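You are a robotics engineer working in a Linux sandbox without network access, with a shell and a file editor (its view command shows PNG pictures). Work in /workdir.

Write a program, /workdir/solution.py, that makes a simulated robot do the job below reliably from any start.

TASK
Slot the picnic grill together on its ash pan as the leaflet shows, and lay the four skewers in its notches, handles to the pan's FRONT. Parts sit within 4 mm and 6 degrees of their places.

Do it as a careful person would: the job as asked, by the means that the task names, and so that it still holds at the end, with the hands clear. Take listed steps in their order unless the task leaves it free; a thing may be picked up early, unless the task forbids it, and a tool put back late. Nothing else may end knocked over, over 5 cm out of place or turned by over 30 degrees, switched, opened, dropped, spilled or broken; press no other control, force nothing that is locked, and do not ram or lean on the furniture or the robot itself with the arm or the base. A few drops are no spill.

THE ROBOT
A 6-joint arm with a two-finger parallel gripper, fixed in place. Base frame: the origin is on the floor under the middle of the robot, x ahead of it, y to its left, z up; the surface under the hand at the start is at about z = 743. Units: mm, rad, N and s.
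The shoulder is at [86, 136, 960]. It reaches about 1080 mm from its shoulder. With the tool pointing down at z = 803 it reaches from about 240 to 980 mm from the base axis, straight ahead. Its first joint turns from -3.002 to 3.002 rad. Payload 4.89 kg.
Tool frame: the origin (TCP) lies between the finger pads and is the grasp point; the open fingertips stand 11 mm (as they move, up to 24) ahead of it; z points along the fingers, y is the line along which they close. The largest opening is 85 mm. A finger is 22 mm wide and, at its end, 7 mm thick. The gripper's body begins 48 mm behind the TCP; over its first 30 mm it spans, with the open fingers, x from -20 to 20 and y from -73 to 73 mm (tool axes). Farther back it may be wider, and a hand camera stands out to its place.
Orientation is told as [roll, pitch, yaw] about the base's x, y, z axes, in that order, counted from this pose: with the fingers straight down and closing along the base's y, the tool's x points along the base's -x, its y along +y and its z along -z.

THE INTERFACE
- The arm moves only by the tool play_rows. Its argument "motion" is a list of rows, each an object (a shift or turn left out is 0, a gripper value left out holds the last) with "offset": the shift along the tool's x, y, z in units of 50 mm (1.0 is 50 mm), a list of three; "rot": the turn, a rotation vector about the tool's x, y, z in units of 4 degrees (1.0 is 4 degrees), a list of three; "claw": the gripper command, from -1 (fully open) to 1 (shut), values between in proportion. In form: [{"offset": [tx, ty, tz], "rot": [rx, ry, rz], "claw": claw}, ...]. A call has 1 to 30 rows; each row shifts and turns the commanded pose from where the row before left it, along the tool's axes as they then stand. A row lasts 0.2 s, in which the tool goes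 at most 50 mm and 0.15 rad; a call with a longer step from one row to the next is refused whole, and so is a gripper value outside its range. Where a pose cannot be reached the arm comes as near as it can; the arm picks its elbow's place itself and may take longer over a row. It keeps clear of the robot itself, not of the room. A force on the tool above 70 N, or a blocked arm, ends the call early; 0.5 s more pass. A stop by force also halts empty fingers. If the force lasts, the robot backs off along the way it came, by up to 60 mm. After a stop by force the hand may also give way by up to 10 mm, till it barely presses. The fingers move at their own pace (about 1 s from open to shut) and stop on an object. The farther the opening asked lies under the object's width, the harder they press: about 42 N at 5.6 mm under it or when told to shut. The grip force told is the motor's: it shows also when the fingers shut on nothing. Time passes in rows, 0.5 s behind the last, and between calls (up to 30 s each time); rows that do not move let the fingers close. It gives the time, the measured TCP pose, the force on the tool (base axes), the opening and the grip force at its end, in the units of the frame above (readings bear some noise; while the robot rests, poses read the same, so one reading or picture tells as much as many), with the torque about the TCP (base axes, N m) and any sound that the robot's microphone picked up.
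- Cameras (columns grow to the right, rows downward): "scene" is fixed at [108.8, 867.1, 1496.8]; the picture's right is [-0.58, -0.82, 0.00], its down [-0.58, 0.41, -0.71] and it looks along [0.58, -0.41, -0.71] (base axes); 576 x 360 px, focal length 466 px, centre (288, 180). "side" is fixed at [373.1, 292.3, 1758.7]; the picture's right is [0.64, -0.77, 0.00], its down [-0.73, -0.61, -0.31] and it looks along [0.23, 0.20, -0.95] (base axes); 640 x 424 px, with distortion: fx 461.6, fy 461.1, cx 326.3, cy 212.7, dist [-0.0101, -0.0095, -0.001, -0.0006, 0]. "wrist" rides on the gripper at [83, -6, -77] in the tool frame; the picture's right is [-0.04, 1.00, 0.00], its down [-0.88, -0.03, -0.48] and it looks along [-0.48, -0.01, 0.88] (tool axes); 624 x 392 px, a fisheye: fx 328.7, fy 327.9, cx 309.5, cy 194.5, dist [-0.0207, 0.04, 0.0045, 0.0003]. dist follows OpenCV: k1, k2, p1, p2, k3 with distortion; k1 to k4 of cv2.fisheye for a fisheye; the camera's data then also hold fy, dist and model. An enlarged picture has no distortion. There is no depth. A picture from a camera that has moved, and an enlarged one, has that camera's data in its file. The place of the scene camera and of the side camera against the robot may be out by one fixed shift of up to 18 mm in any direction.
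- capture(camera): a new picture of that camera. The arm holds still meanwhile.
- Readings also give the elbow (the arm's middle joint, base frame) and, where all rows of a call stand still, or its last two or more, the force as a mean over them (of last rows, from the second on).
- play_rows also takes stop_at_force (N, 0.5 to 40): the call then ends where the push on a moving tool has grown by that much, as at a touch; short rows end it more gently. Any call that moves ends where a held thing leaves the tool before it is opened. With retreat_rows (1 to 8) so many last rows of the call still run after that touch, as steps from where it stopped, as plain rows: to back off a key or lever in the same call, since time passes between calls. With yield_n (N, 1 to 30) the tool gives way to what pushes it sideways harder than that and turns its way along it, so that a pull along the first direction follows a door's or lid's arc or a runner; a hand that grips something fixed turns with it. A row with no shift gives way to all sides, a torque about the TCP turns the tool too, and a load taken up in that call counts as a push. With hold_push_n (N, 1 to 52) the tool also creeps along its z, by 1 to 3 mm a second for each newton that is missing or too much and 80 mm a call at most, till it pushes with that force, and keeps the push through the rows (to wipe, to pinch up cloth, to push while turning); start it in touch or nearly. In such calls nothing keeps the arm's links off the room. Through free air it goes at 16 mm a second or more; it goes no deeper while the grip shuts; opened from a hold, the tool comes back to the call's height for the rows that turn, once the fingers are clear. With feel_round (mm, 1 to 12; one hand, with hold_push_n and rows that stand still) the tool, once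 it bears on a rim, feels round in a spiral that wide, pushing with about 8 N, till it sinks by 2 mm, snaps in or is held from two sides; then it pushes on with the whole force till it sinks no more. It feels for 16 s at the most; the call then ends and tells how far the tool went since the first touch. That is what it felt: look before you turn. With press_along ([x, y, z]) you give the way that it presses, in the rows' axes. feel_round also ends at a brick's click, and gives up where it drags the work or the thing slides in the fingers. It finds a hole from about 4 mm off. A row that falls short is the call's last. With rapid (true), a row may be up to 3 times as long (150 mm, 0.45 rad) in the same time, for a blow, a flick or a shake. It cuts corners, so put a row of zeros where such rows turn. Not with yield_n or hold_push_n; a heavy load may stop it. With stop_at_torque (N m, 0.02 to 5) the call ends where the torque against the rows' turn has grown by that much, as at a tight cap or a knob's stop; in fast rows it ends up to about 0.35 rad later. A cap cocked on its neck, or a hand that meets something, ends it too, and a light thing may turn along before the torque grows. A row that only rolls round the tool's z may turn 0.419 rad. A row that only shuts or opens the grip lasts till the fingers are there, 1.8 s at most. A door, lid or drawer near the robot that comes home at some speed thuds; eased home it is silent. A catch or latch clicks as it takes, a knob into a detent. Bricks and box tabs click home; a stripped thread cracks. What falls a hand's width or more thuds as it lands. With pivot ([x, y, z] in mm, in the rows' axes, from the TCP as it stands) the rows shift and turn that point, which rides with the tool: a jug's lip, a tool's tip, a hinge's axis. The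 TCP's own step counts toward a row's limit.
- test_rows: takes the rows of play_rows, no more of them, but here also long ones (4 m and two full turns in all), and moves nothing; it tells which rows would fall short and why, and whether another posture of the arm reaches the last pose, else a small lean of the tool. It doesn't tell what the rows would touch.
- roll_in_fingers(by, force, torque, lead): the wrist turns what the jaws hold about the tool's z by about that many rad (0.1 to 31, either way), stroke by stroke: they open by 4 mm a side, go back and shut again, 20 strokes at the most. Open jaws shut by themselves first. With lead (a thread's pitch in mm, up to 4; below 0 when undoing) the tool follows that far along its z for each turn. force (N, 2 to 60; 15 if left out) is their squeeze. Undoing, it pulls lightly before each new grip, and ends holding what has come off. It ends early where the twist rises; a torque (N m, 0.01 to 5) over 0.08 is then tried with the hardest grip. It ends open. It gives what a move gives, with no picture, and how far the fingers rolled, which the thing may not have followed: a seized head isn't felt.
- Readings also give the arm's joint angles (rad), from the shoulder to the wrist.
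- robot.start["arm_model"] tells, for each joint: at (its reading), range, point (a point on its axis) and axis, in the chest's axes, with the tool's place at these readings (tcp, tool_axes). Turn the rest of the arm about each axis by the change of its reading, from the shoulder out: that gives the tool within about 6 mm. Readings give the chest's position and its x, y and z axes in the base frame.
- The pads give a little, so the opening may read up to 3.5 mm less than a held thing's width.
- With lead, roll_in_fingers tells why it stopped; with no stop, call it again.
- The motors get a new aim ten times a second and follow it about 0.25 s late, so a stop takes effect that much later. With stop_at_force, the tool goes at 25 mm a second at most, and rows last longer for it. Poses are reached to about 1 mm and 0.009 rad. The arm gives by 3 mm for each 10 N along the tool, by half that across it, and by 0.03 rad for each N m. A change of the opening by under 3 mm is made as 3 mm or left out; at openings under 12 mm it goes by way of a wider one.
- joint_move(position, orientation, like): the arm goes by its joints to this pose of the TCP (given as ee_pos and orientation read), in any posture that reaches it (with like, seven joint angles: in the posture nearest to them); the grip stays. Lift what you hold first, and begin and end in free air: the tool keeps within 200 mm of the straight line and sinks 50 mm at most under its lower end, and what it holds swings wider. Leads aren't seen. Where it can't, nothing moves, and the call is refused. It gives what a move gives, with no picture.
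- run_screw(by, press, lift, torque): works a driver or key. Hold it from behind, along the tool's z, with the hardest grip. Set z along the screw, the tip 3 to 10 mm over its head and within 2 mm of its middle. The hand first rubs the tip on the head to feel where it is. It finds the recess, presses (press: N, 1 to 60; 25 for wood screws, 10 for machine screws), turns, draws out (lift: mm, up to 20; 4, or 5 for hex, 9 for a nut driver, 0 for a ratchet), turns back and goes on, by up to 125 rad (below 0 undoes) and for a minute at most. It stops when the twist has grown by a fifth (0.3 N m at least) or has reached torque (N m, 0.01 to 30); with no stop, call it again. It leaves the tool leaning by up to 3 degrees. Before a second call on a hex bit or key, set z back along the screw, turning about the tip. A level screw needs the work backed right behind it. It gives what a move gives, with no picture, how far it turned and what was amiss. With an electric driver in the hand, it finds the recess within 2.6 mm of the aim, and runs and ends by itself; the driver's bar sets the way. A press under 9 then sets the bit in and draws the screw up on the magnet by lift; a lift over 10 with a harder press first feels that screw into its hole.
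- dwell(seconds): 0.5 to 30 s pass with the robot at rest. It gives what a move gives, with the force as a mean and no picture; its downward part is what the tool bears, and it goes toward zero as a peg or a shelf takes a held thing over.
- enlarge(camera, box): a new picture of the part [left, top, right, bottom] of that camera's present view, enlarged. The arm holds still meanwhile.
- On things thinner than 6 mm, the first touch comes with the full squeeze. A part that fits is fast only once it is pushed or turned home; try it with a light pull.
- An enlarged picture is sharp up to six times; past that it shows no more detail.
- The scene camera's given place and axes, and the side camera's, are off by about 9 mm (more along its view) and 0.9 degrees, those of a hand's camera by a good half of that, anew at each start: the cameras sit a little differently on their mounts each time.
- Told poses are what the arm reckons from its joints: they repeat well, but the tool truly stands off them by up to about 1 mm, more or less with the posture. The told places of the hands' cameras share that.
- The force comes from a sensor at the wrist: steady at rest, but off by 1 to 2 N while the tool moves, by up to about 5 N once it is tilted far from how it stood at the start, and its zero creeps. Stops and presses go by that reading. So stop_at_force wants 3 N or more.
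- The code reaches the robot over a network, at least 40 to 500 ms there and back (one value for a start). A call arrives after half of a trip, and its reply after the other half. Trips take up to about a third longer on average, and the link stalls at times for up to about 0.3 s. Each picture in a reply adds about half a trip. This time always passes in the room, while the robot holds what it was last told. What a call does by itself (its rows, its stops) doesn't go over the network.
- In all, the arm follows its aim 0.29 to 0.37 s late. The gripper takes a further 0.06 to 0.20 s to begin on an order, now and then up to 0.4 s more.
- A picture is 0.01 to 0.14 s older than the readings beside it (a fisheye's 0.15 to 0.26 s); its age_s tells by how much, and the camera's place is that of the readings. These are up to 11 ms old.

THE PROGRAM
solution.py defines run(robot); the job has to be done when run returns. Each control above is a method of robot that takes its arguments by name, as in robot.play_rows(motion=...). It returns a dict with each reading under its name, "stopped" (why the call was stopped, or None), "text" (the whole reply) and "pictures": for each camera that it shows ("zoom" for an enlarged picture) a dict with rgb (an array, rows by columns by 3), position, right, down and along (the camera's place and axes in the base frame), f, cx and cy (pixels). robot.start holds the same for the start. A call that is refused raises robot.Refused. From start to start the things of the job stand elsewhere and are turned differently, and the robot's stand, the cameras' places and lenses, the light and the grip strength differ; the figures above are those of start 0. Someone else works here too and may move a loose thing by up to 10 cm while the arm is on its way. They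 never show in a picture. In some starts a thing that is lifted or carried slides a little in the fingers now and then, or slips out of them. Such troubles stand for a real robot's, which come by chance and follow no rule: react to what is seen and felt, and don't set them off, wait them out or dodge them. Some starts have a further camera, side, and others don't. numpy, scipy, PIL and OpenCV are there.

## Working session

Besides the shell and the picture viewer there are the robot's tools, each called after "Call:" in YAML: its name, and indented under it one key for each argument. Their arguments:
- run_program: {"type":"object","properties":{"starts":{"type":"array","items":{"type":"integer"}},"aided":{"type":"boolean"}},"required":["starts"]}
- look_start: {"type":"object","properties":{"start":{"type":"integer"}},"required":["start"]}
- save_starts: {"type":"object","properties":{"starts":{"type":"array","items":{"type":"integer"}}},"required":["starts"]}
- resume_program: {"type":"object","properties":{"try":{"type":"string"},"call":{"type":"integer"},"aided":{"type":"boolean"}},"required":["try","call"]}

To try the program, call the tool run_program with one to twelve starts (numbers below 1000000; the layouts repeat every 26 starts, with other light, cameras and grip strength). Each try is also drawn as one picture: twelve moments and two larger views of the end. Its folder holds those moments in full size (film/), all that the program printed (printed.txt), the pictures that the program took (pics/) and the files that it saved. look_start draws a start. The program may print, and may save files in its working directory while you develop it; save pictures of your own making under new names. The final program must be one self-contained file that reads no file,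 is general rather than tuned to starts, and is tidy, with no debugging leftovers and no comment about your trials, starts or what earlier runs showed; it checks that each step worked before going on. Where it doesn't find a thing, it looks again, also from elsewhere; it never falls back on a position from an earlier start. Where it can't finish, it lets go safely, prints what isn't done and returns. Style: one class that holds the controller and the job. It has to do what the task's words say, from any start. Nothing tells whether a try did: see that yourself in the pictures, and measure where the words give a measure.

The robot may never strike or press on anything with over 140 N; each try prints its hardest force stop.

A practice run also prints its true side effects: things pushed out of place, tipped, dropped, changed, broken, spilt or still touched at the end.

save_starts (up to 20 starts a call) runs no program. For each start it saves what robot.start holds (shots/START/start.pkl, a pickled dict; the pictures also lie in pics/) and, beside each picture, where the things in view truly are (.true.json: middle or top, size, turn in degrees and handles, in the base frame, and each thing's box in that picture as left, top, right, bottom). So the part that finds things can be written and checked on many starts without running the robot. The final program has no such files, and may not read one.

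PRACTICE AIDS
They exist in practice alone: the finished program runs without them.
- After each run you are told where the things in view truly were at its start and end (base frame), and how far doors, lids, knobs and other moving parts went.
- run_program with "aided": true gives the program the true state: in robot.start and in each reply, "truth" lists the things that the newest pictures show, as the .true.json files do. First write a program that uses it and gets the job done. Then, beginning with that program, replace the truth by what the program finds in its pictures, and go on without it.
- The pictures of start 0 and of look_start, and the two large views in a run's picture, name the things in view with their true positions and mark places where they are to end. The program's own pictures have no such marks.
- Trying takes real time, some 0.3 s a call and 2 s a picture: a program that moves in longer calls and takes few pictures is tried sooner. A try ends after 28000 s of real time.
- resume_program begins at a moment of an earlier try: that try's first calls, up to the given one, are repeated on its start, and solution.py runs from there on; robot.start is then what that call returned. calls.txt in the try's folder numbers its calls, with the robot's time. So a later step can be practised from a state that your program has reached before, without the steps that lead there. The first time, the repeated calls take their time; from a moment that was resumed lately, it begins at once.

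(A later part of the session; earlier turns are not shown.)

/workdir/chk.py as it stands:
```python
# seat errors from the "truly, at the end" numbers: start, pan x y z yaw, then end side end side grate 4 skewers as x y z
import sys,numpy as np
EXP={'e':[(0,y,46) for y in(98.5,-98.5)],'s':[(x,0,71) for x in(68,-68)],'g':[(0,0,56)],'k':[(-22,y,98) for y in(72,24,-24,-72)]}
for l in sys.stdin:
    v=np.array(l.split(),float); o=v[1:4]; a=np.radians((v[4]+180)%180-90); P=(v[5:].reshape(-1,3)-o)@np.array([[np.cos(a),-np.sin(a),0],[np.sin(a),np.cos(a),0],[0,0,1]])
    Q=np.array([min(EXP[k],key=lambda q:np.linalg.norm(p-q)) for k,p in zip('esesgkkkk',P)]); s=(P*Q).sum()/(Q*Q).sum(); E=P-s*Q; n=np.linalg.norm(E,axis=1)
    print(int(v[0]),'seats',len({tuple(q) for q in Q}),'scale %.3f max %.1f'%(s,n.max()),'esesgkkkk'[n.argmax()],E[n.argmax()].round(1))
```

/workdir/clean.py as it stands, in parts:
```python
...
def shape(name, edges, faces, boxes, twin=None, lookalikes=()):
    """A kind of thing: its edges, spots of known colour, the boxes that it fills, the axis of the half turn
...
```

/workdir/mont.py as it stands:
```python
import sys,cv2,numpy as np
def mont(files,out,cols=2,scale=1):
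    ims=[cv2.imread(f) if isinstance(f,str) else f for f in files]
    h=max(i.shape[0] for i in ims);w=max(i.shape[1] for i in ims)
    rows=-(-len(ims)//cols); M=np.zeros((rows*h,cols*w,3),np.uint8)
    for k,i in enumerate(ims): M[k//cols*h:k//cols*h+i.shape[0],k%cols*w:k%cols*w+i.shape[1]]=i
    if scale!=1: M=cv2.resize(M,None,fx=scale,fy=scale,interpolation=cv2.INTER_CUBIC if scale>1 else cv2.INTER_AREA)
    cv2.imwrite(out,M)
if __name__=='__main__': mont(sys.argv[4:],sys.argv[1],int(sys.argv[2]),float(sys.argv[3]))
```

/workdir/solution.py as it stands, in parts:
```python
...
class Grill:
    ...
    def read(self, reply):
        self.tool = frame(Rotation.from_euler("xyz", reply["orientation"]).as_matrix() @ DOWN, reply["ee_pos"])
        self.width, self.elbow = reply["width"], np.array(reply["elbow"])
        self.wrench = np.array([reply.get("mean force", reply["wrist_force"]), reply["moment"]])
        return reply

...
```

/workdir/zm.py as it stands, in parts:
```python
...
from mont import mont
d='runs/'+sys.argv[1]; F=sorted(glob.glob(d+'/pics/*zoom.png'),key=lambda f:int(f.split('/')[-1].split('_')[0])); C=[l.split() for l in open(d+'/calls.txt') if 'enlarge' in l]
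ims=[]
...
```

```bash
cd /workdir && python3 chk.py <<'E'
470 554 339 761 -83.6 542 438 808 485 331 834 565 240 808 622 347 834 553 337 818 523 409 861 528 360 861 534 311 861 539 264 861
471 615 338 755 -88.3 613 432 798 680 340 822 618 245 798 551 337 822 615 338 808 592 361 848 592 406 848 596 269 848 595 316 848
473 648 275 749 -81.4 663 176 796 580 265 821 633 374 796 717 285 821 648 275 806 616 344 849 623 296 849 629 248 849 637 200 849
474 557 428 764 -83 545 522 809 492 419 833 569 333 809 622 435 833 557 426 818 527 494 859 539 402 859 544 355 859 533 447 859
475 683 290 756 -85 674 390 803 613 284 829 691 189 803 752 295 829 681 290 813 668 214 856 658 312 856 654 361 856 662 264 856
476 567 318 750 -80 550 415 796 634 331 821 585 222 796 501 306 821 567 318 806 560 244 848 534 385 848 550 291 848 542 338 848
482 695 326 760 -82 682 426 807 626 316 833 710 225 807 765 335 833 696 326 817 670 347 860 677 299 860 684 250 860 663 396 860
490 592 312 764 -90.6 594 413 812 663 311 837 592 210 812 523 312 837 593 313 822 570 238 865 570 288 865 571 385 865 570 337 865
E
python3 -c "
import cv2
a=cv2.imread('runs/073_start471/film.png'); cv2.imwrite('pics/a.png',a[:600])"; awk '{printf "%s%s", substr($4,1,1), ($1%50==0? "[" $1 ":" int($2) "]":"")}' runs/073_start471/calls.txt; echo; ls runs/073_start471/pics | wc -l; ls runs/073_start471/pics | tail -4
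```

```text
470 seats 9 scale 1.019 max 2.2 g [-1.2 -1.9 -0.1]
471 seats 9 scale 0.948 max 1.7 k [-1.4  0.9  0.1]
473 seats 9 scale 1.017 max 1.1 k [ 1.1 -0.2  0.3]
474 seats 9 scale 0.969 max 2.0 g [-0.2 -2.  -0.3]
475 seats 9 scale 1.023 max 2.0 g [-2.   0.2 -0.3]
476 seats 9 scale 0.997 max 2.2 k [2.2 0.1 0.3]
482 seats 9 scale 1.024 max 1.5 e [ 0.8 -1.3 -0.1]
490 seats 9 scale 1.029 max 1.6 k [ 0.9 -1.3  0.2]
pepepepeppepppepppeppepepepepepepepepepeppeppeeeee[50:130]epepepppppdpdpdppppppppppppppepeppppppdpdpdpdpdpdp[100:266]dpppppepppepepepeppppepepepepepepepepepepppppdppdd[150:392]pdppppeppeppppppppppepepepepepepeppppdpdpdpppppppp[200:549]ppppepepepepepepeppppppdpppdpdpppppppeeppppppppepe[250:688]pepepppppdpddpdppppppepepepepepepepepepepppppdpdpd[300:857]ppppppppppppepepepepepepepppppdpppdpdppppppeppeppp[350:1046]pppppeppeppppppppppppppepepepepepepepppppppppepepe[400:1215]pepepepepepepeppppppdpdpdppppppepepepepepepepepepe[450:1388]pppppdpdpdpppppppppppppppepepepepepepepepepepppppp[500:1579]dpppdpdppppepppepppppppppppepepepepppppdpdpdpppppp[550:1740]peeppppppppppepepepepppppdpdpdppppepeepppppppppepe[600:1866]pepepepepepppppdpdpdppppppeeepppppppepepepepepepep[650:2024]ppppdpdpdppppeeeppppppppepepepepppppdpdpdpppepeepp[700:2160]pppppppepe
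340
771_zoom.json
771_zoom.png
773_zoom.json
773_zoom.png
```

View /workdir/pics/a.png

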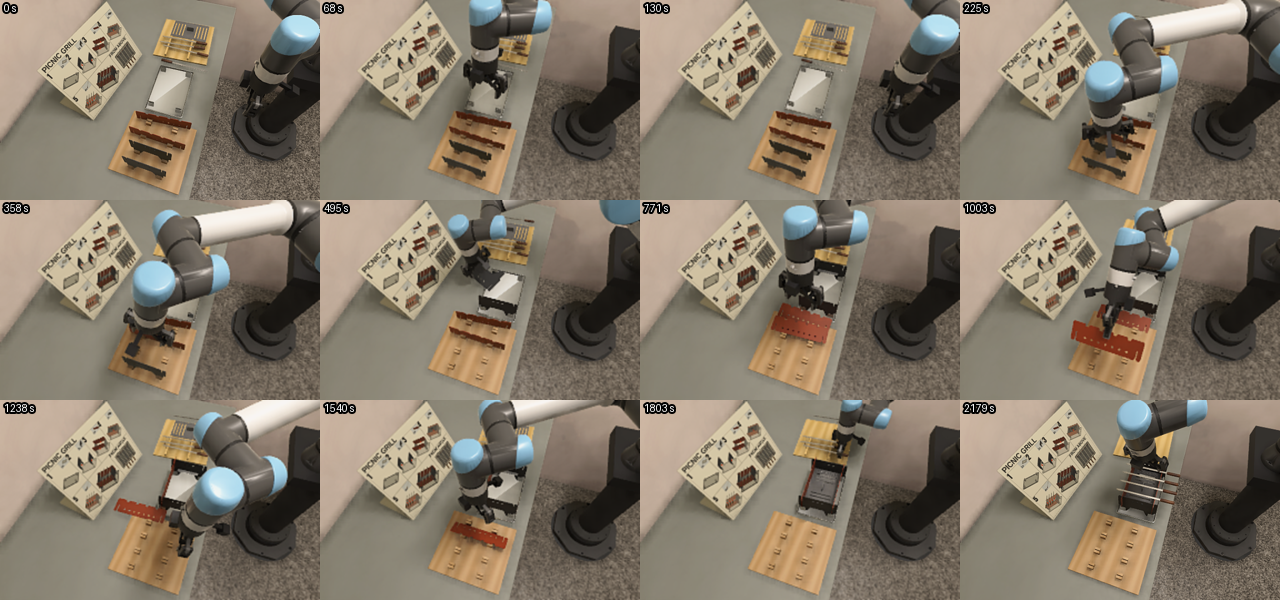

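```bash
cd /workdir && cat zm.py | head -20; sed -n '96,110p;150,160p;205,245p' runs/073_start471/calls.txt | awk '{printf "%s:%s%s ", $1, int($2), substr($4,1,1)}'; python3 - <<'E'
import cv2,glob,numpy as np
run='runs/073_start471'
calls=[l.split() for l in open(run+'/calls.txt')]; es=[int(c[0]) for c in calls if c[3]=='enlarge']
fs=sorted(glob.glob(run+'/pics/*zoom.png')); print(len(es),len(fs)); print([e for e in es if 100<e<260])
pick=[(e,f) for e,f in zip(es,fs) if e in (107,111,115,157,160,171,205,207,213,217,238,239,248,250,252,254)]
ims=[]
for e,f in pick:
    im=cv2.imread(f); s=min(320/im.shape[1],240/im.shape[0]); im=cv2.resize(im,None,fx=s,fy=s,interpolation=cv2.INTER_AREA); o=np.zeros((241,321,3),np.uint8); o[:im.shape[0],:im.shape[1]]=im; cv2.putText(o,str(e),(4,20),0,0.7,(0,255,255),2); ims.append(o)
while len(ims)%4: ims.append(ims[0]*0)
cv2.imwrite('pics/a.png',np.vstack([np.hstack(ims[i:i+4]) for i in range(0,len(ims),4)]))
E
```

```text
# montage of a run's enlarged pictures: run, first call, last call
import sys,glob,cv2
from mont import mont
d='runs/'+sys.argv[1]; F=sorted(glob.glob(d+'/pics/*zoom.png'),key=lambda f:int(f.split('/')[-1].split('_')[0])); C=[l.split() for l in open(d+'/calls.txt') if 'enlarge' in l]
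ims=[]
for f,c in zip(F,C):
    if int(sys.argv[2])<=int(c[0])<=int(sys.argv[3]):
        i=cv2.imread(f); s=min(300/i.shape[1],220/i.shape[0]); i=cv2.resize(i,None,fx=s,fy=s,interpolation=cv2.INTER_AREA)
        cv2.putText(i,c[0],(3,15),0,0.5,(0,255,255),2); ims.append(i)
mont(ims,'pics/a.png',5)
96:256p 97:257d 98:258p 99:260d 100:266p 101:267d 102:273p 103:280p 104:286p 105:292p 106:297p 107:298e 108:300p 109:302p 110:304p 150:392d 151:398p 152:400d 153:403p 154:410p 155:417p 156:420p 157:420e 158:423p 159:427p 160:427e 205:562e 206:565p 207:565e 208:568p 209:568e 210:572p 211:572e 212:577p 213:578e 214:585p 215:586e 216:590p 217:591e 218:594p 219:601p 220:603p 221:609p 222:613p 223:614p 224:615d 225:617p 226:620p 227:621p 228:623d 229:629p 230:630d 231:637p 232:638p 233:645p 234:652p 235:659p 236:660p 237:666p 238:666e 239:666e 240:669p 241:670p 242:673p 243:675p 244:677p 245:679p 167 167
[107, 111, 113, 115, 117, 122, 124, 126, 128, 130, 132, 134, 136, 138, 140, 157, 160, 171, 173, 175, 177, 179, 181, 183, 205, 207, 209, 211, 213, 215, 217, 238, 239, 248, 250, 252, 254]
```

View /workdir/pics/a.png

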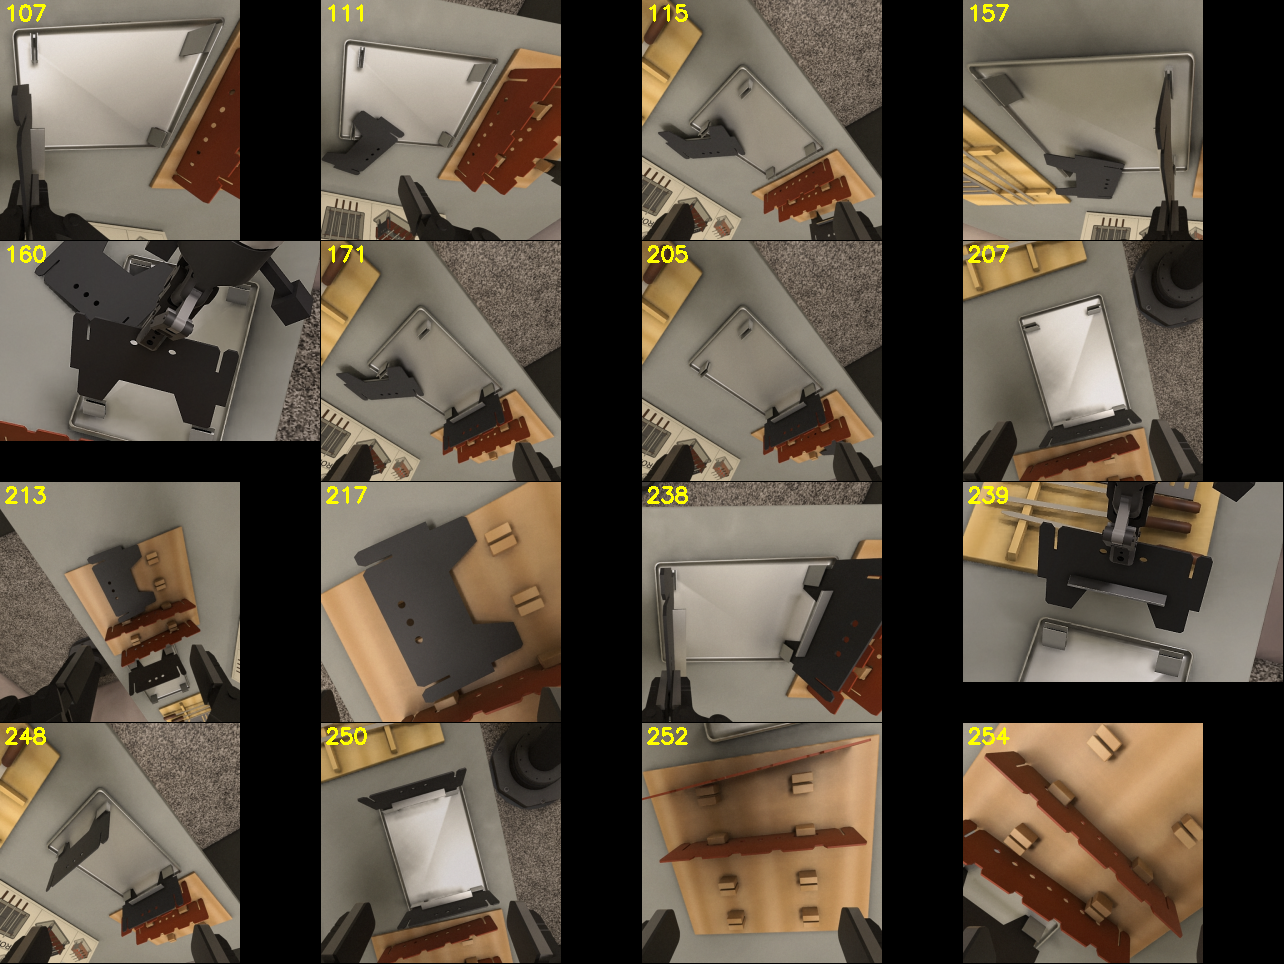

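```bash
cd /workdir && md5sum solution.py final_v3.py && wc -l solution.py && python3 -c "import ast;t=ast.parse(open('solution.py').read());print([ (type(n).__name__, getattr(n,'name',None)) for n in t.body if isinstance(n,(ast.ClassDef,ast.FunctionDef))])" && grep -nE "open\(|truth|pickle|imwrite|\.save\(|debug|DEBUG|start [0-9]|trial|TODO" solution.py; grep -n "print(" solution.py; ls; ls -dt runs/* 2>/dev/null | head -40
```

```text
4d034f99491eb016f1f3f34bd0f0151e  solution.py
4d034f99491eb016f1f3f34bd0f0151e  final_v3.py
1523 solution.py
[('FunctionDef', 'unit'), ('FunctionDef', 'turn'), ('FunctionDef', 'twist'), ('FunctionDef', 'frame'), ('FunctionDef', 'inv'), ('FunctionDef', 'at'), ('FunctionDef', 'shifted'), ('FunctionDef', 'angle'), ('FunctionDef', 'corners'), ('FunctionDef', 'gaps'), ('FunctionDef', 'mirrored'), ('FunctionDef', 'oblong'), ('FunctionDef', 'hole'), ('FunctionDef', 'sheet'), ('FunctionDef', 'about'), ('FunctionDef', 'moves'), ('FunctionDef', 'shape'), ('FunctionDef', 'camera_frame'), ('FunctionDef', 'pixels'), ('FunctionDef', 'hue'), ('FunctionDef', 'fingertips'), ('FunctionDef', 'paired'), ('FunctionDef', 'gripper_boxes'), ('FunctionDef', 'outline'), ('FunctionDef', 'lean'), ('FunctionDef', 'handy'), ('FunctionDef', 'release'), ('FunctionDef', 'cramp'), ('ClassDef', 'Grill'), ('FunctionDef', 'run')]
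1514:            print("The grill is built and the four skewers lie in its notches.")
1519:            print(f"Not done: {', '.join(kind.name for kind in steps)}; {trouble}.")
a.txt
b.txt
base.py
before.py
cal.pkl
chk.py
clean.py
ds.py
ed.py
fallen.pkl
fin.py
final_v1.py
final_v2.py
final_v3.py
h.py
m1.py
m2.py
m3.py
mk.py
mkexp.py
mkpop.py
mkr.py
mkx.py
mont.py
pics
r.py
rect.py
runs
s.sh
sd.py
shots
sm.py
solution.py
src
src_ctx10a
src_ctx11a
src_ctx11b
src_ctx2
src_ctx3
src_ctx4
src_ctx6a
src_ctx8a
src_ctx9a
src_lean
start0
t1.py
t10.py
t11.py
t12.py
t13.py
t14.py
t15.py
t16.py
t17.py
t18.py
t19.py
t2.py
t20.py
t21.py
t22.py
t23.py
t24.py
t25.py
t26.py
t27.py
t28.py
t29.py
t3.py
t30.py
t31.py
t32.py
t33.py
t34.py
t4.py
t5.py
t6.py
t7.py
t8.py
t9.py
tr.py
v.py
v2.py
x_drop.py
x_edge.py
x_grate.py
x_late.py
x_rack.py
x_resume.py
x_short.py
zm.py
runs/073_start471
runs/073_start490
runs/073_start476
runs/073_start482
runs/073_start474
runs/073_start475
runs/073_start470
runs/073_start473
runs/072_start441
runs/072_start467
runs/072_start472
runs/072_start464
runs/071_start467
runs/070_start467
runs/069_start467
runs/068_start467
runs/067_start467
runs/066_start467
runs/065_start467
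runs/064_start467
runs/063_start467
runs/025_start229
runs/045_start286
runs/025_start225
runs/025_start224
runs/042_start286
runs/025_start227
runs/025_start228
runs/025_start226
runs/043_start286
runs/044_start286
runs/025_start219
runs/025_start223
runs/062_start462
runs/062_start466
runs/062_start469
runs/062_start467
runs/062_start463
runs/062_start468
runs/062_start465
```

```bash
cd /workdir && sed -n 1,80p solution.py && echo ... && tail -90 solution.py
```

```text
"""Slots the picnic grill together on its ash pan and lays the four skewers in its notches."""
from collections import namedtuple
from itertools import product
from types import SimpleNamespace

import cv2
import numpy as np
from scipy.spatial.transform import Rotation

X, Y, Z = np.eye(3)
FLAT = X + Y
STEPS = np.arange(-5, 6)
HEADROOM = 160.0
DOWN = np.diag([-1.0, 1.0, -1.0])
HALF_TURN = np.diag([-1.0, -1.0, 1.0, 1.0])
BACK = np.array([[1, 0, 0, 0], [0, 1, 0, 0], [0, 0, 1, -55], [0, 0, 0, 1.0]])
FREE = [0.1, 0.1, 0.1, 10, 10, 10]
ON_TABLE = [0.0002, 0.0002, 0.1, 10, 10, 0.2]
AROUND = (-20, -170, 290), (-190, 0, 300), (0, 120, 310)
RED, BLACK, BROWN, GREY, WOOD = range(5)
Thing = type("Thing", (SimpleNamespace,), {"__eq__": object.__eq__, "__hash__": object.__hash__})

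# A way to hold a thing. The grip is the tool's pose in the thing's frame. The hand comes in as if the thing
# were at the entry, and holds it once it is at the pose.
Way = namedtuple("Way", "cost grip width opening entry pose")


def unit(v):
    return v / (np.linalg.norm(v, axis=-1, keepdims=True) + 1e-12)


def turn(vector):
    return Rotation.from_rotvec(vector).as_matrix()


def twist(T):
    return Rotation.from_matrix(T[:3, :3]).as_rotvec()


def frame(R=np.eye(3), p=(0, 0, 0)):
    T = np.eye(4)
    T[:3, :3], T[:3, 3] = R, p
    return T


def inv(T):
    return frame(T[:3, :3].T, -T[:3, :3].T @ T[:3, 3])


def at(T, points):
    return np.asarray(points, float) @ T[:3, :3].T + T[:3, 3]


def shifted(T, by):
    return frame(T[:3, :3], T[:3, 3] + by)


def angle(A, B):
    return float(np.arccos(np.clip((np.trace(A[:3, :3].T @ B[:3, :3]) - 1) / 2, -1, 1)))


def corners(box):
    return np.array(list(product(*box)), float)


def gaps(points, boxes):
    """How far each point is from the nearest of the boxes; below zero inside one."""
    low, high = np.array(boxes, np.float32).T[..., None].copy()
    points = points.T[:, None].astype(np.float32, order="C")
    beyond = np.maximum(low - points, points - high)
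    return (np.sqrt((np.maximum(beyond, 0) ** 2).sum(0)) + np.minimum(beyond.max(0), 0)).min(0)


def mirrored(half):
    return half + [(-u, v) for u, v in half[::-1]]


def oblong(u0, u1, v0, v1):
    return [(u0, v0), (u1, v0), (u1, v1), (u0, v1)]

...
                if any(self.gap(inner + far * way, other).min() < 0 for other in self.things if other is not thing):
                    break
                if far in (24, 70, 134) and inner[:, 0].mean() + far * way[0] > front:
                    places.append((far / 60 + 10 * self.failures(thing.pose) + self.effort(thing, goals), thing.pose))
        thing.pose = pose
        return places

    def goals(self, thing):
        """Where a loose thing may go: to a free seat, or else to a place where it can be gripped anew.

        A skewer that stands on its blade's edge may be tipped where it is, so that it comes to lie flat.
        """
        kind, pose, plates = thing.kind, thing.pose, self.known(END) + self.known(SIDE)
        seats = self.open_goals(thing, self.free_seats(kind, thing), self.known(kind))
        stops = [(8, seat @ HALF_TURN) for _, seat in seats if kind is END]
        if kind is SKEWER:
            stops = self.open_goals(thing, self.bare, self.known(SKEWER), 8)
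            if abs(lean(pose)) > 0.9:
                stops.append((thing.tries / 2, shifted(pose @ frame(turn(-0.6 * np.sign(lean(pose)) * X)), -1.5 * Z)))
        elif kind in (END, SIDE) and pose[2, 2] < 0.95:
            for prop in self.props(kind, (0.25, 0.05, -0.15) if kind is END else (0.55, 0.4)):
                thing.pose, places = prop[0], [place @ face for place in prop for face in (frame(), HALF_TURN)]
                stops += self.open_goals(thing, places, plates, 4 + self.effort(thing, seats))
            thing.pose = pose
            places = [place @ self.upside_down(kind) for place, in self.props(kind, [0.58])]
            stops += self.open_goals(thing, places, plates, 16)
        return seats + stops

    def fetch(self, kind):
        """Makes one attempt at bringing a loose thing of this kind to a free seat, or nearer to it.

        Of two end plates in the rack's slots the nearer goes first, so that neither is carried over the other.
        Only where the farther is hard to reach does the nearer stay, to serve for drawing the rack closer.
        """
        if self.missing(kind):
            self.search([kind], self.last_seen[kind], 2 if self.loose(kind) else 12)
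        if kind in (END, SIDE) and any(plate.pose[2, 2] < 0.95 for plate in self.loose(kind)):
            self.review_rack()
        self.vain_searches = 0 if self.loose(kind) or not self.missing(kind) else self.vain_searches + 1
        if self.vain_searches > 2:
            raise RuntimeError(f"{self.missing(kind)} {kind.name}(s) can't be found")
        if not self.loose(kind):
            return
        racked = [plate for plate in self.loose(kind) if kind is END and plate.pose[2, 2] > 0.998 and plate.tries < 6
                  and not self.over_pan(plate.pose[:3, 3])]
        if len(racked) == 2:
            near, far = sorted(racked, key=lambda plate: np.linalg.norm(plate.pose[:3, 3] - self.shoulder))
            thing = far if self.effort(far, self.goals(far)) > 1 else near
        else:
            thing = min(self.loose(kind), key=lambda each: min(30, self.effort(each, self.goals(each))) + each.tries)
        thing.tries += 1
        if not self.locate(thing) or kind is not SKEWER and thing not in self.loose(kind):
            return
        goals = self.goals(thing)
        plan, slide = self.plan(thing, goals), None
        cost = plan.cost if plan else 99
        handles = [plate for plate in racked if thing in racked and plate is not thing and plate in self.things]
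        if kind in (END, SIDE) and abs(thing.pose[2, 1]) > 0.8 and cost > 12.5:
            slide = self.plan(thing, self.slides(thing, goals), self.presses(thing))
        if slide and slide.cost < cost - 1:
            self.drag(slide)
        elif handles and cost > 5 and self.drawn < (30 if thing.tries < 4 else 45):
            self.draw_rack(handles[0])
        elif plan:
            self.move(plan)
        self.inspect(kind)

    def job(self):
        """Takes the leaflet's steps in order, each until the pictures show it done."""
        steps = list(SEATS)
        try:
            self.survey()
            self.make_room()
            for kind in SEATS:
                for _ in range(COUNT[kind] + 12):
                    if self.free_seats(kind):
                        self.fetch(kind)
                if self.free_seats(kind):
                    raise RuntimeError(f"{len(self.free_seats(kind))} {kind.name}(s) couldn't be seated")
                steps.remove(kind)
            print("The grill is built and the four skewers lie in its notches.")
        except (RuntimeError, ValueError, LookupError, self.robot.Refused) as trouble:
            if self.held:
                self.feel(shifted(self.tool, (self.table - self.points(self.held)[:, 2].min()) * Z))
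                self.let_go(30)
            print(f"Not done: {', '.join(kind.name for kind in steps)}; {trouble}.")


def run(robot):
    Grill(robot).job()
```

```bash
cd /workdir && grep -n "def make_room" -A32 solution.py; grep -n "def draw_rack" -A28 solution.py; ls runs/073_start490 runs/073_start490/film; grep -niE "stop|force" runs/073_start490/calls.txt | head -20; head -5 runs/073_start490/calls.txt; cat runs/073_start490/printed.txt; cat zm.py
```

```text
1352:    def make_room(self):
1353-        """Lays aside the skewers that the finished grill would leave hard to take."""
1354-        nearest = sorted(self.known(SKEWER), key=lambda skewer: np.linalg.norm((skewer.pose - self.pan.pose)[:3, 3]))
1355-        plates = [Thing(kind=kind, pose=seat) for kind in (END, SIDE) for seat in self.seats(kind)]
1356-        for skewer in nearest[:2]:
1357-            for _ in range(4):
1358-                present, goals = self.things, [(0, seat) for seat in self.seats(SKEWER)]
1359-                now = self.effort(skewer, goals)
1360-                self.things = present + plates
1361-                later, self.things = self.effort(skewer, goals), present
1362-                if later < now + 1.2 or skewer not in self.things or not self.locate(skewer):
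1363-                    break
1364-                plan = self.plan(skewer, self.open_goals(skewer, self.bare, self.known(SKEWER)))
1365-                if plan:
1366-                    self.move(plan)
1367-
1368-    def draw_rack(self, plate):
1369-        """Draws the rack a little nearer by a plate that stands in it. One that proves to stand free is taken away."""
1370-        plan = self.locate(plate) and self.plan(plate, self.goals(plate))
1371-        toward = plate.pose[:3, 1] * FLAT * np.sign(plate.pose[:3, 1] @ (self.shoulder - plate.pose[:3, 3]))
1372-        self.drawn += 15
1373-        if plan and self.take(plan):
1374-            self.line(shifted(self.aim, 7 * toward), step=1, stop_at_force=25)
1375-            if self.strain()[0] @ toward > -3.5:
1376-                self.move(plan)
1377-                return
1378-            self.line(shifted(self.aim, 8 * toward), step=1, stop_at_force=20)
1379-            self.let_go(plan.opening)
1380-            self.review_rack()
1381-
1382-    # ------------------------------------------------------------------ the job
1383-
1384-    def seats(self, kind):
1368:    def draw_rack(self, plate):
1369-        """Draws the rack a little nearer by a plate that stands in it. One that proves to stand free is taken away."""
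1370-        plan = self.locate(plate) and self.plan(plate, self.goals(plate))
1371-        toward = plate.pose[:3, 1] * FLAT * np.sign(plate.pose[:3, 1] @ (self.shoulder - plate.pose[:3, 3]))
1372-        self.drawn += 15
1373-        if plan and self.take(plan):
1374-            self.line(shifted(self.aim, 7 * toward), step=1, stop_at_force=25)
1375-            if self.strain()[0] @ toward > -3.5:
1376-                self.move(plan)
1377-                return
1378-            self.line(shifted(self.aim, 8 * toward), step=1, stop_at_force=20)
1379-            self.let_go(plan.opening)
1380-            self.review_rack()
1381-
1382-    # ------------------------------------------------------------------ the job
1383-
1384-    def seats(self, kind):
1385-        return [self.pan.pose @ frame(seat[:3, :3], self.scale * seat[:3, 3]) for seat in SEATS[kind]]
1386-
1387-    def sits(self, thing, seat):
1388-        """Whether a thing sits in this seat. A skewer that lies only just well enough is laid once more."""
1389-        leeway = 2.8 if thing.kind is SKEWER and thing.tries < 2 else 3.5
1390-        off = np.linalg.norm((thing.pose - seat)[:3, 3] * (1, 1, 0.6))
1391-        return off < leeway and any(angle(thing.pose @ twin, seat) < leeway / 60 for twin in thing.kind.twins)
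1392-
1393-    def free_seats(self, kind, without=None):
1394-        things = [thing for thing in self.known(kind) if thing is not without]
1395-        return [seat for seat in self.seats(kind) if not any(self.sits(thing, seat) for thing in things)]
1396-
runs/073_start490:
calls.txt
film
film.png
pics
printed.txt
solution.py

runs/073_start490/film:
00_0s.png
01_39s.png
02_106s.png
03_186s.png
04_264s.png
05_374s.png
06_525s.png
07_733s.png
08_955s.png
09_1183s.png
10_1387s.png
11_1540s.png
1 3.2 s play_rows
2 3.3 s enlarge
3 6.4 s play_rows
4 6.5 s enlarge
5 9.5 s play_rows
The grill is built and the four skewers lie in its notches.
# montage of a run's enlarged pictures: run, first call, last call
import sys,glob,cv2
from mont import mont
d='runs/'+sys.argv[1]; F=sorted(glob.glob(d+'/pics/*zoom.png'),key=lambda f:int(f.split('/')[-1].split('_')[0])); C=[l.split() for l in open(d+'/calls.txt') if 'enlarge' in l]
ims=[]
for f,c in zip(F,C):
    if int(sys.argv[2])<=int(c[0])<=int(sys.argv[3]):
        i=cv2.imread(f); s=min(300/i.shape[1],220/i.shape[0]); i=cv2.resize(i,None,fx=s,fy=s,interpolation=cv2.INTER_AREA)
        cv2.putText(i,c[0],(3,15),0,0.5,(0,255,255),2); ims.append(i)
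mont(ims,'pics/a.png',5)
```

```bash
cd /workdir && for d in runs/059_* runs/060_* runs/061_* runs/062_* runs/073_*; do echo "$d $(wc -l < $d/calls.txt) $(tail -1 $d/printed.txt | cut -c1-70)"; done; ls runs/073_start471/film
```

```text
runs/059_start431 404 The grill is built and the four skewers lie in its notches.
runs/059_start436 350 The grill is built and the four skewers lie in its notches.
runs/059_start439 347 The grill is built and the four skewers lie in its notches.
runs/059_start442 736 The grill is built and the four skewers lie in its notches.
runs/059_start443 411 The grill is built and the four skewers lie in its notches.
runs/059_start446 750 The grill is built and the four skewers lie in its notches.
runs/059_start456 414 The grill is built and the four skewers lie in its notches.
runs/059_start464 452 The grill is built and the four skewers lie in its notches.
runs/060_start444 419 The grill is built and the four skewers lie in its notches.
runs/060_start445 396 The grill is built and the four skewers lie in its notches.
runs/060_start447 352 The grill is built and the four skewers lie in its notches.
runs/060_start448 361 The grill is built and the four skewers lie in its notches.
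runs/060_start449 352 The grill is built and the four skewers lie in its notches.
runs/060_start450 439 The grill is built and the four skewers lie in its notches.
runs/060_start451 434 The grill is built and the four skewers lie in its notches.
runs/060_start452 357 The grill is built and the four skewers lie in its notches.
runs/061_start453 404 The grill is built and the four skewers lie in its notches.
runs/061_start454 377 The grill is built and the four skewers lie in its notches.
runs/061_start455 349 The grill is built and the four skewers lie in its notches.
runs/061_start457 361 The grill is built and the four skewers lie in its notches.
runs/061_start458 374 The grill is built and the four skewers lie in its notches.
runs/061_start459 382 The grill is built and the four skewers lie in its notches.
runs/061_start460 393 The grill is built and the four skewers lie in its notches.
runs/061_start461 415 The grill is built and the four skewers lie in its notches.
runs/062_start462 361 The grill is built and the four skewers lie in its notches.
runs/062_start463 383 The grill is built and the four skewers lie in its notches.
runs/062_start465 354 The grill is built and the four skewers lie in its notches.
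runs/062_start466 371 The grill is built and the four skewers lie in its notches.
runs/062_start467 510 The grill is built and the four skewers lie in its notches.
runs/062_start468 796 The grill is built and the four skewers lie in its notches.
runs/062_start469 429 The grill is built and the four skewers lie in its notches.
runs/062_start472 691 The grill is built and the four skewers lie in its notches.
runs/073_start470 380 The grill is built and the four skewers lie in its notches.
runs/073_start471 710 The grill is built and the four skewers lie in its notches.
runs/073_start473 338 The grill is built and the four skewers lie in its notches.
runs/073_start474 395 The grill is built and the four skewers lie in its notches.
runs/073_start475 353 The grill is built and the four skewers lie in its notches.
runs/073_start476 461 The grill is built and the four skewers lie in its notches.
runs/073_start482 410 The grill is built and the four skewers lie in its notches.
runs/073_start490 551 The grill is built and the four skewers lie in its notches.
00_0s.png
01_68s.png
02_130s.png
03_225s.png
04_358s.png
05_495s.png
06_771s.png
07_1003s.png
08_1238s.png
09_1540s.png
10_1803s.png
11_2179s.png
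```

View /workdir/runs/073_start471/film.png

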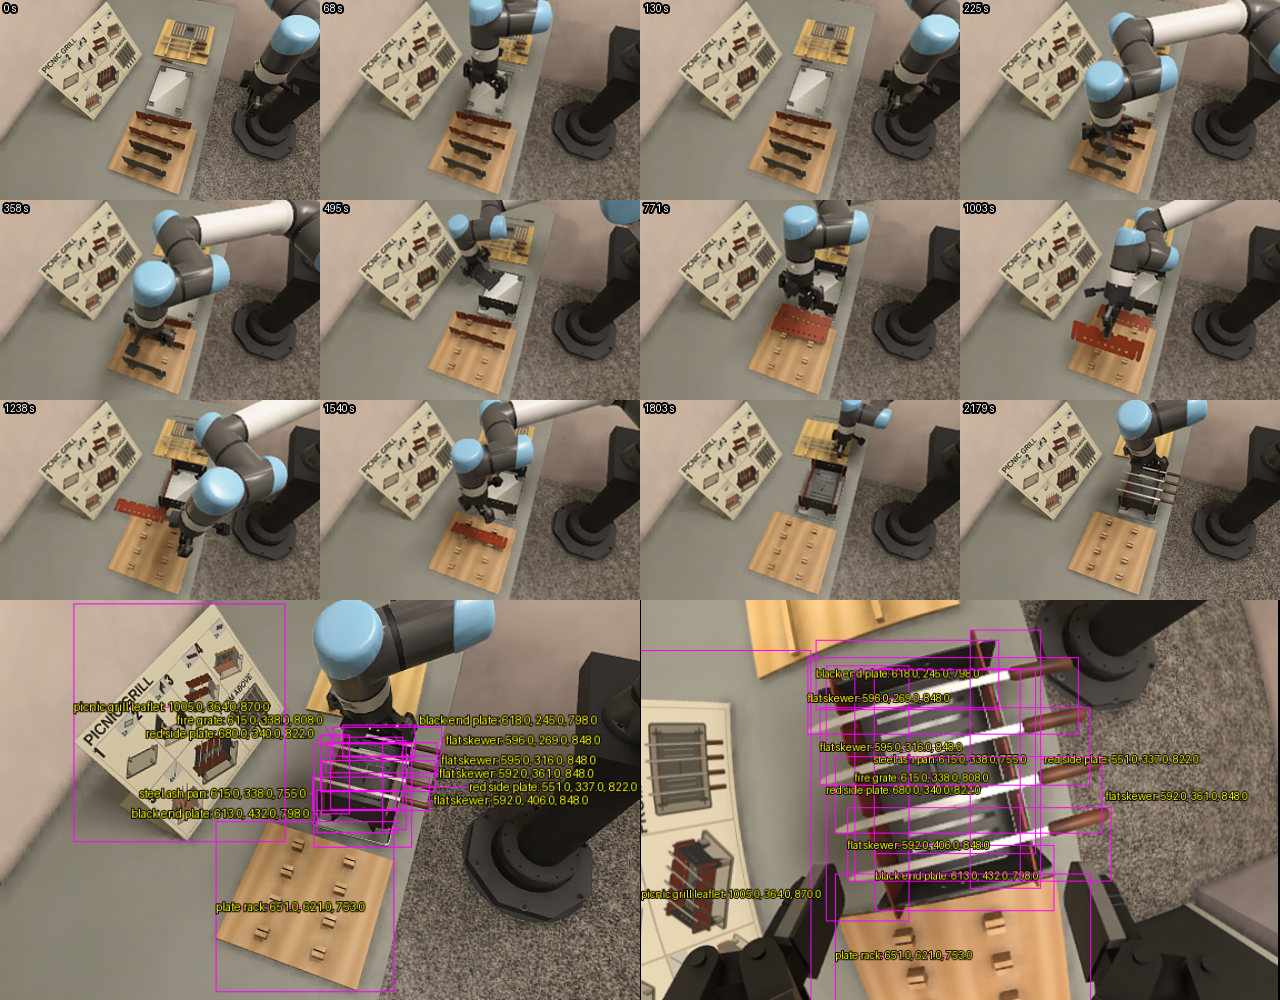

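View /workdir/runs/073_start490/film.png

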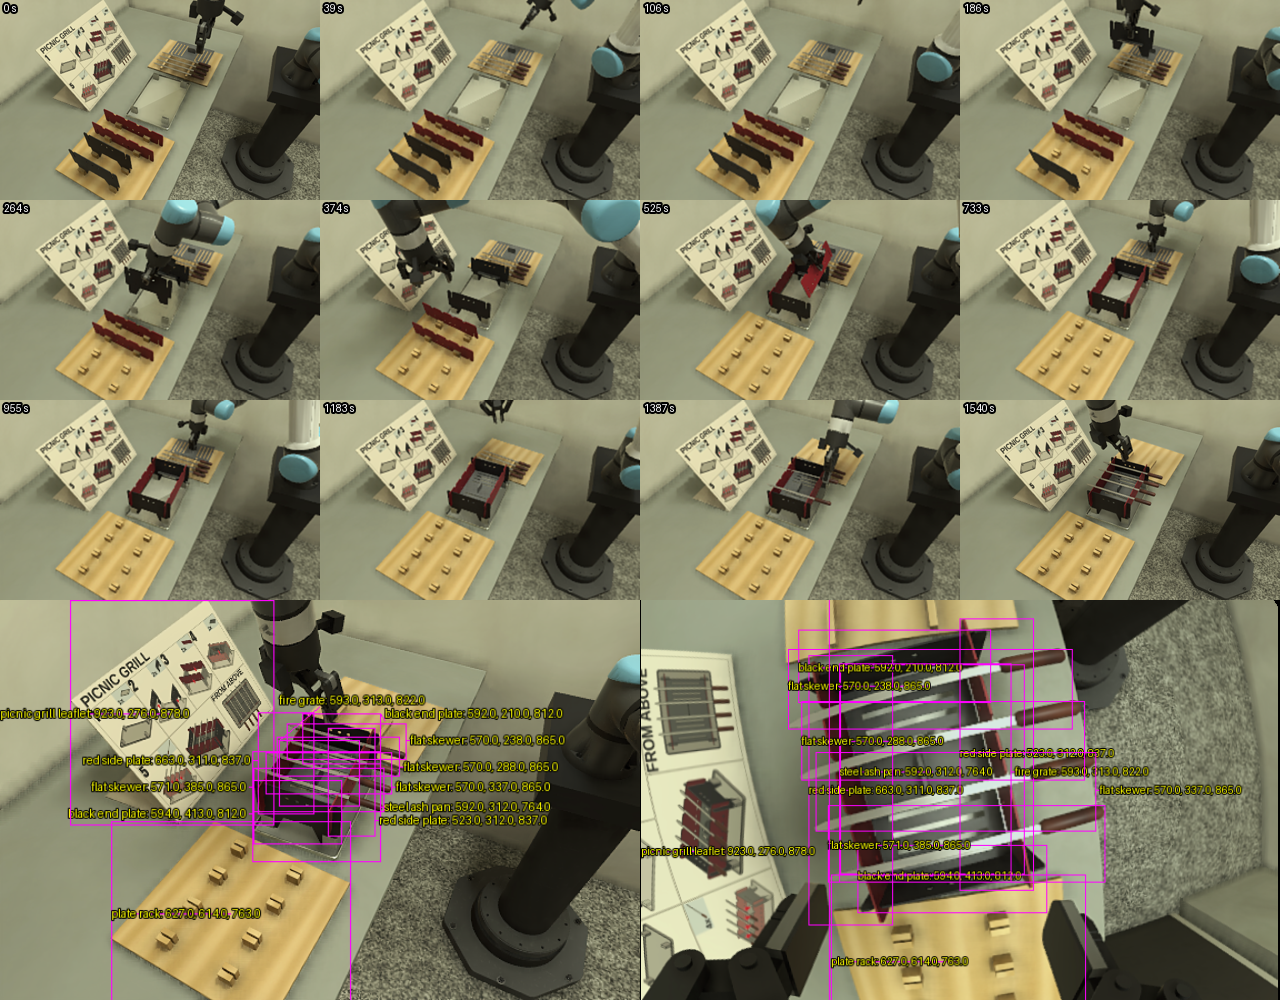

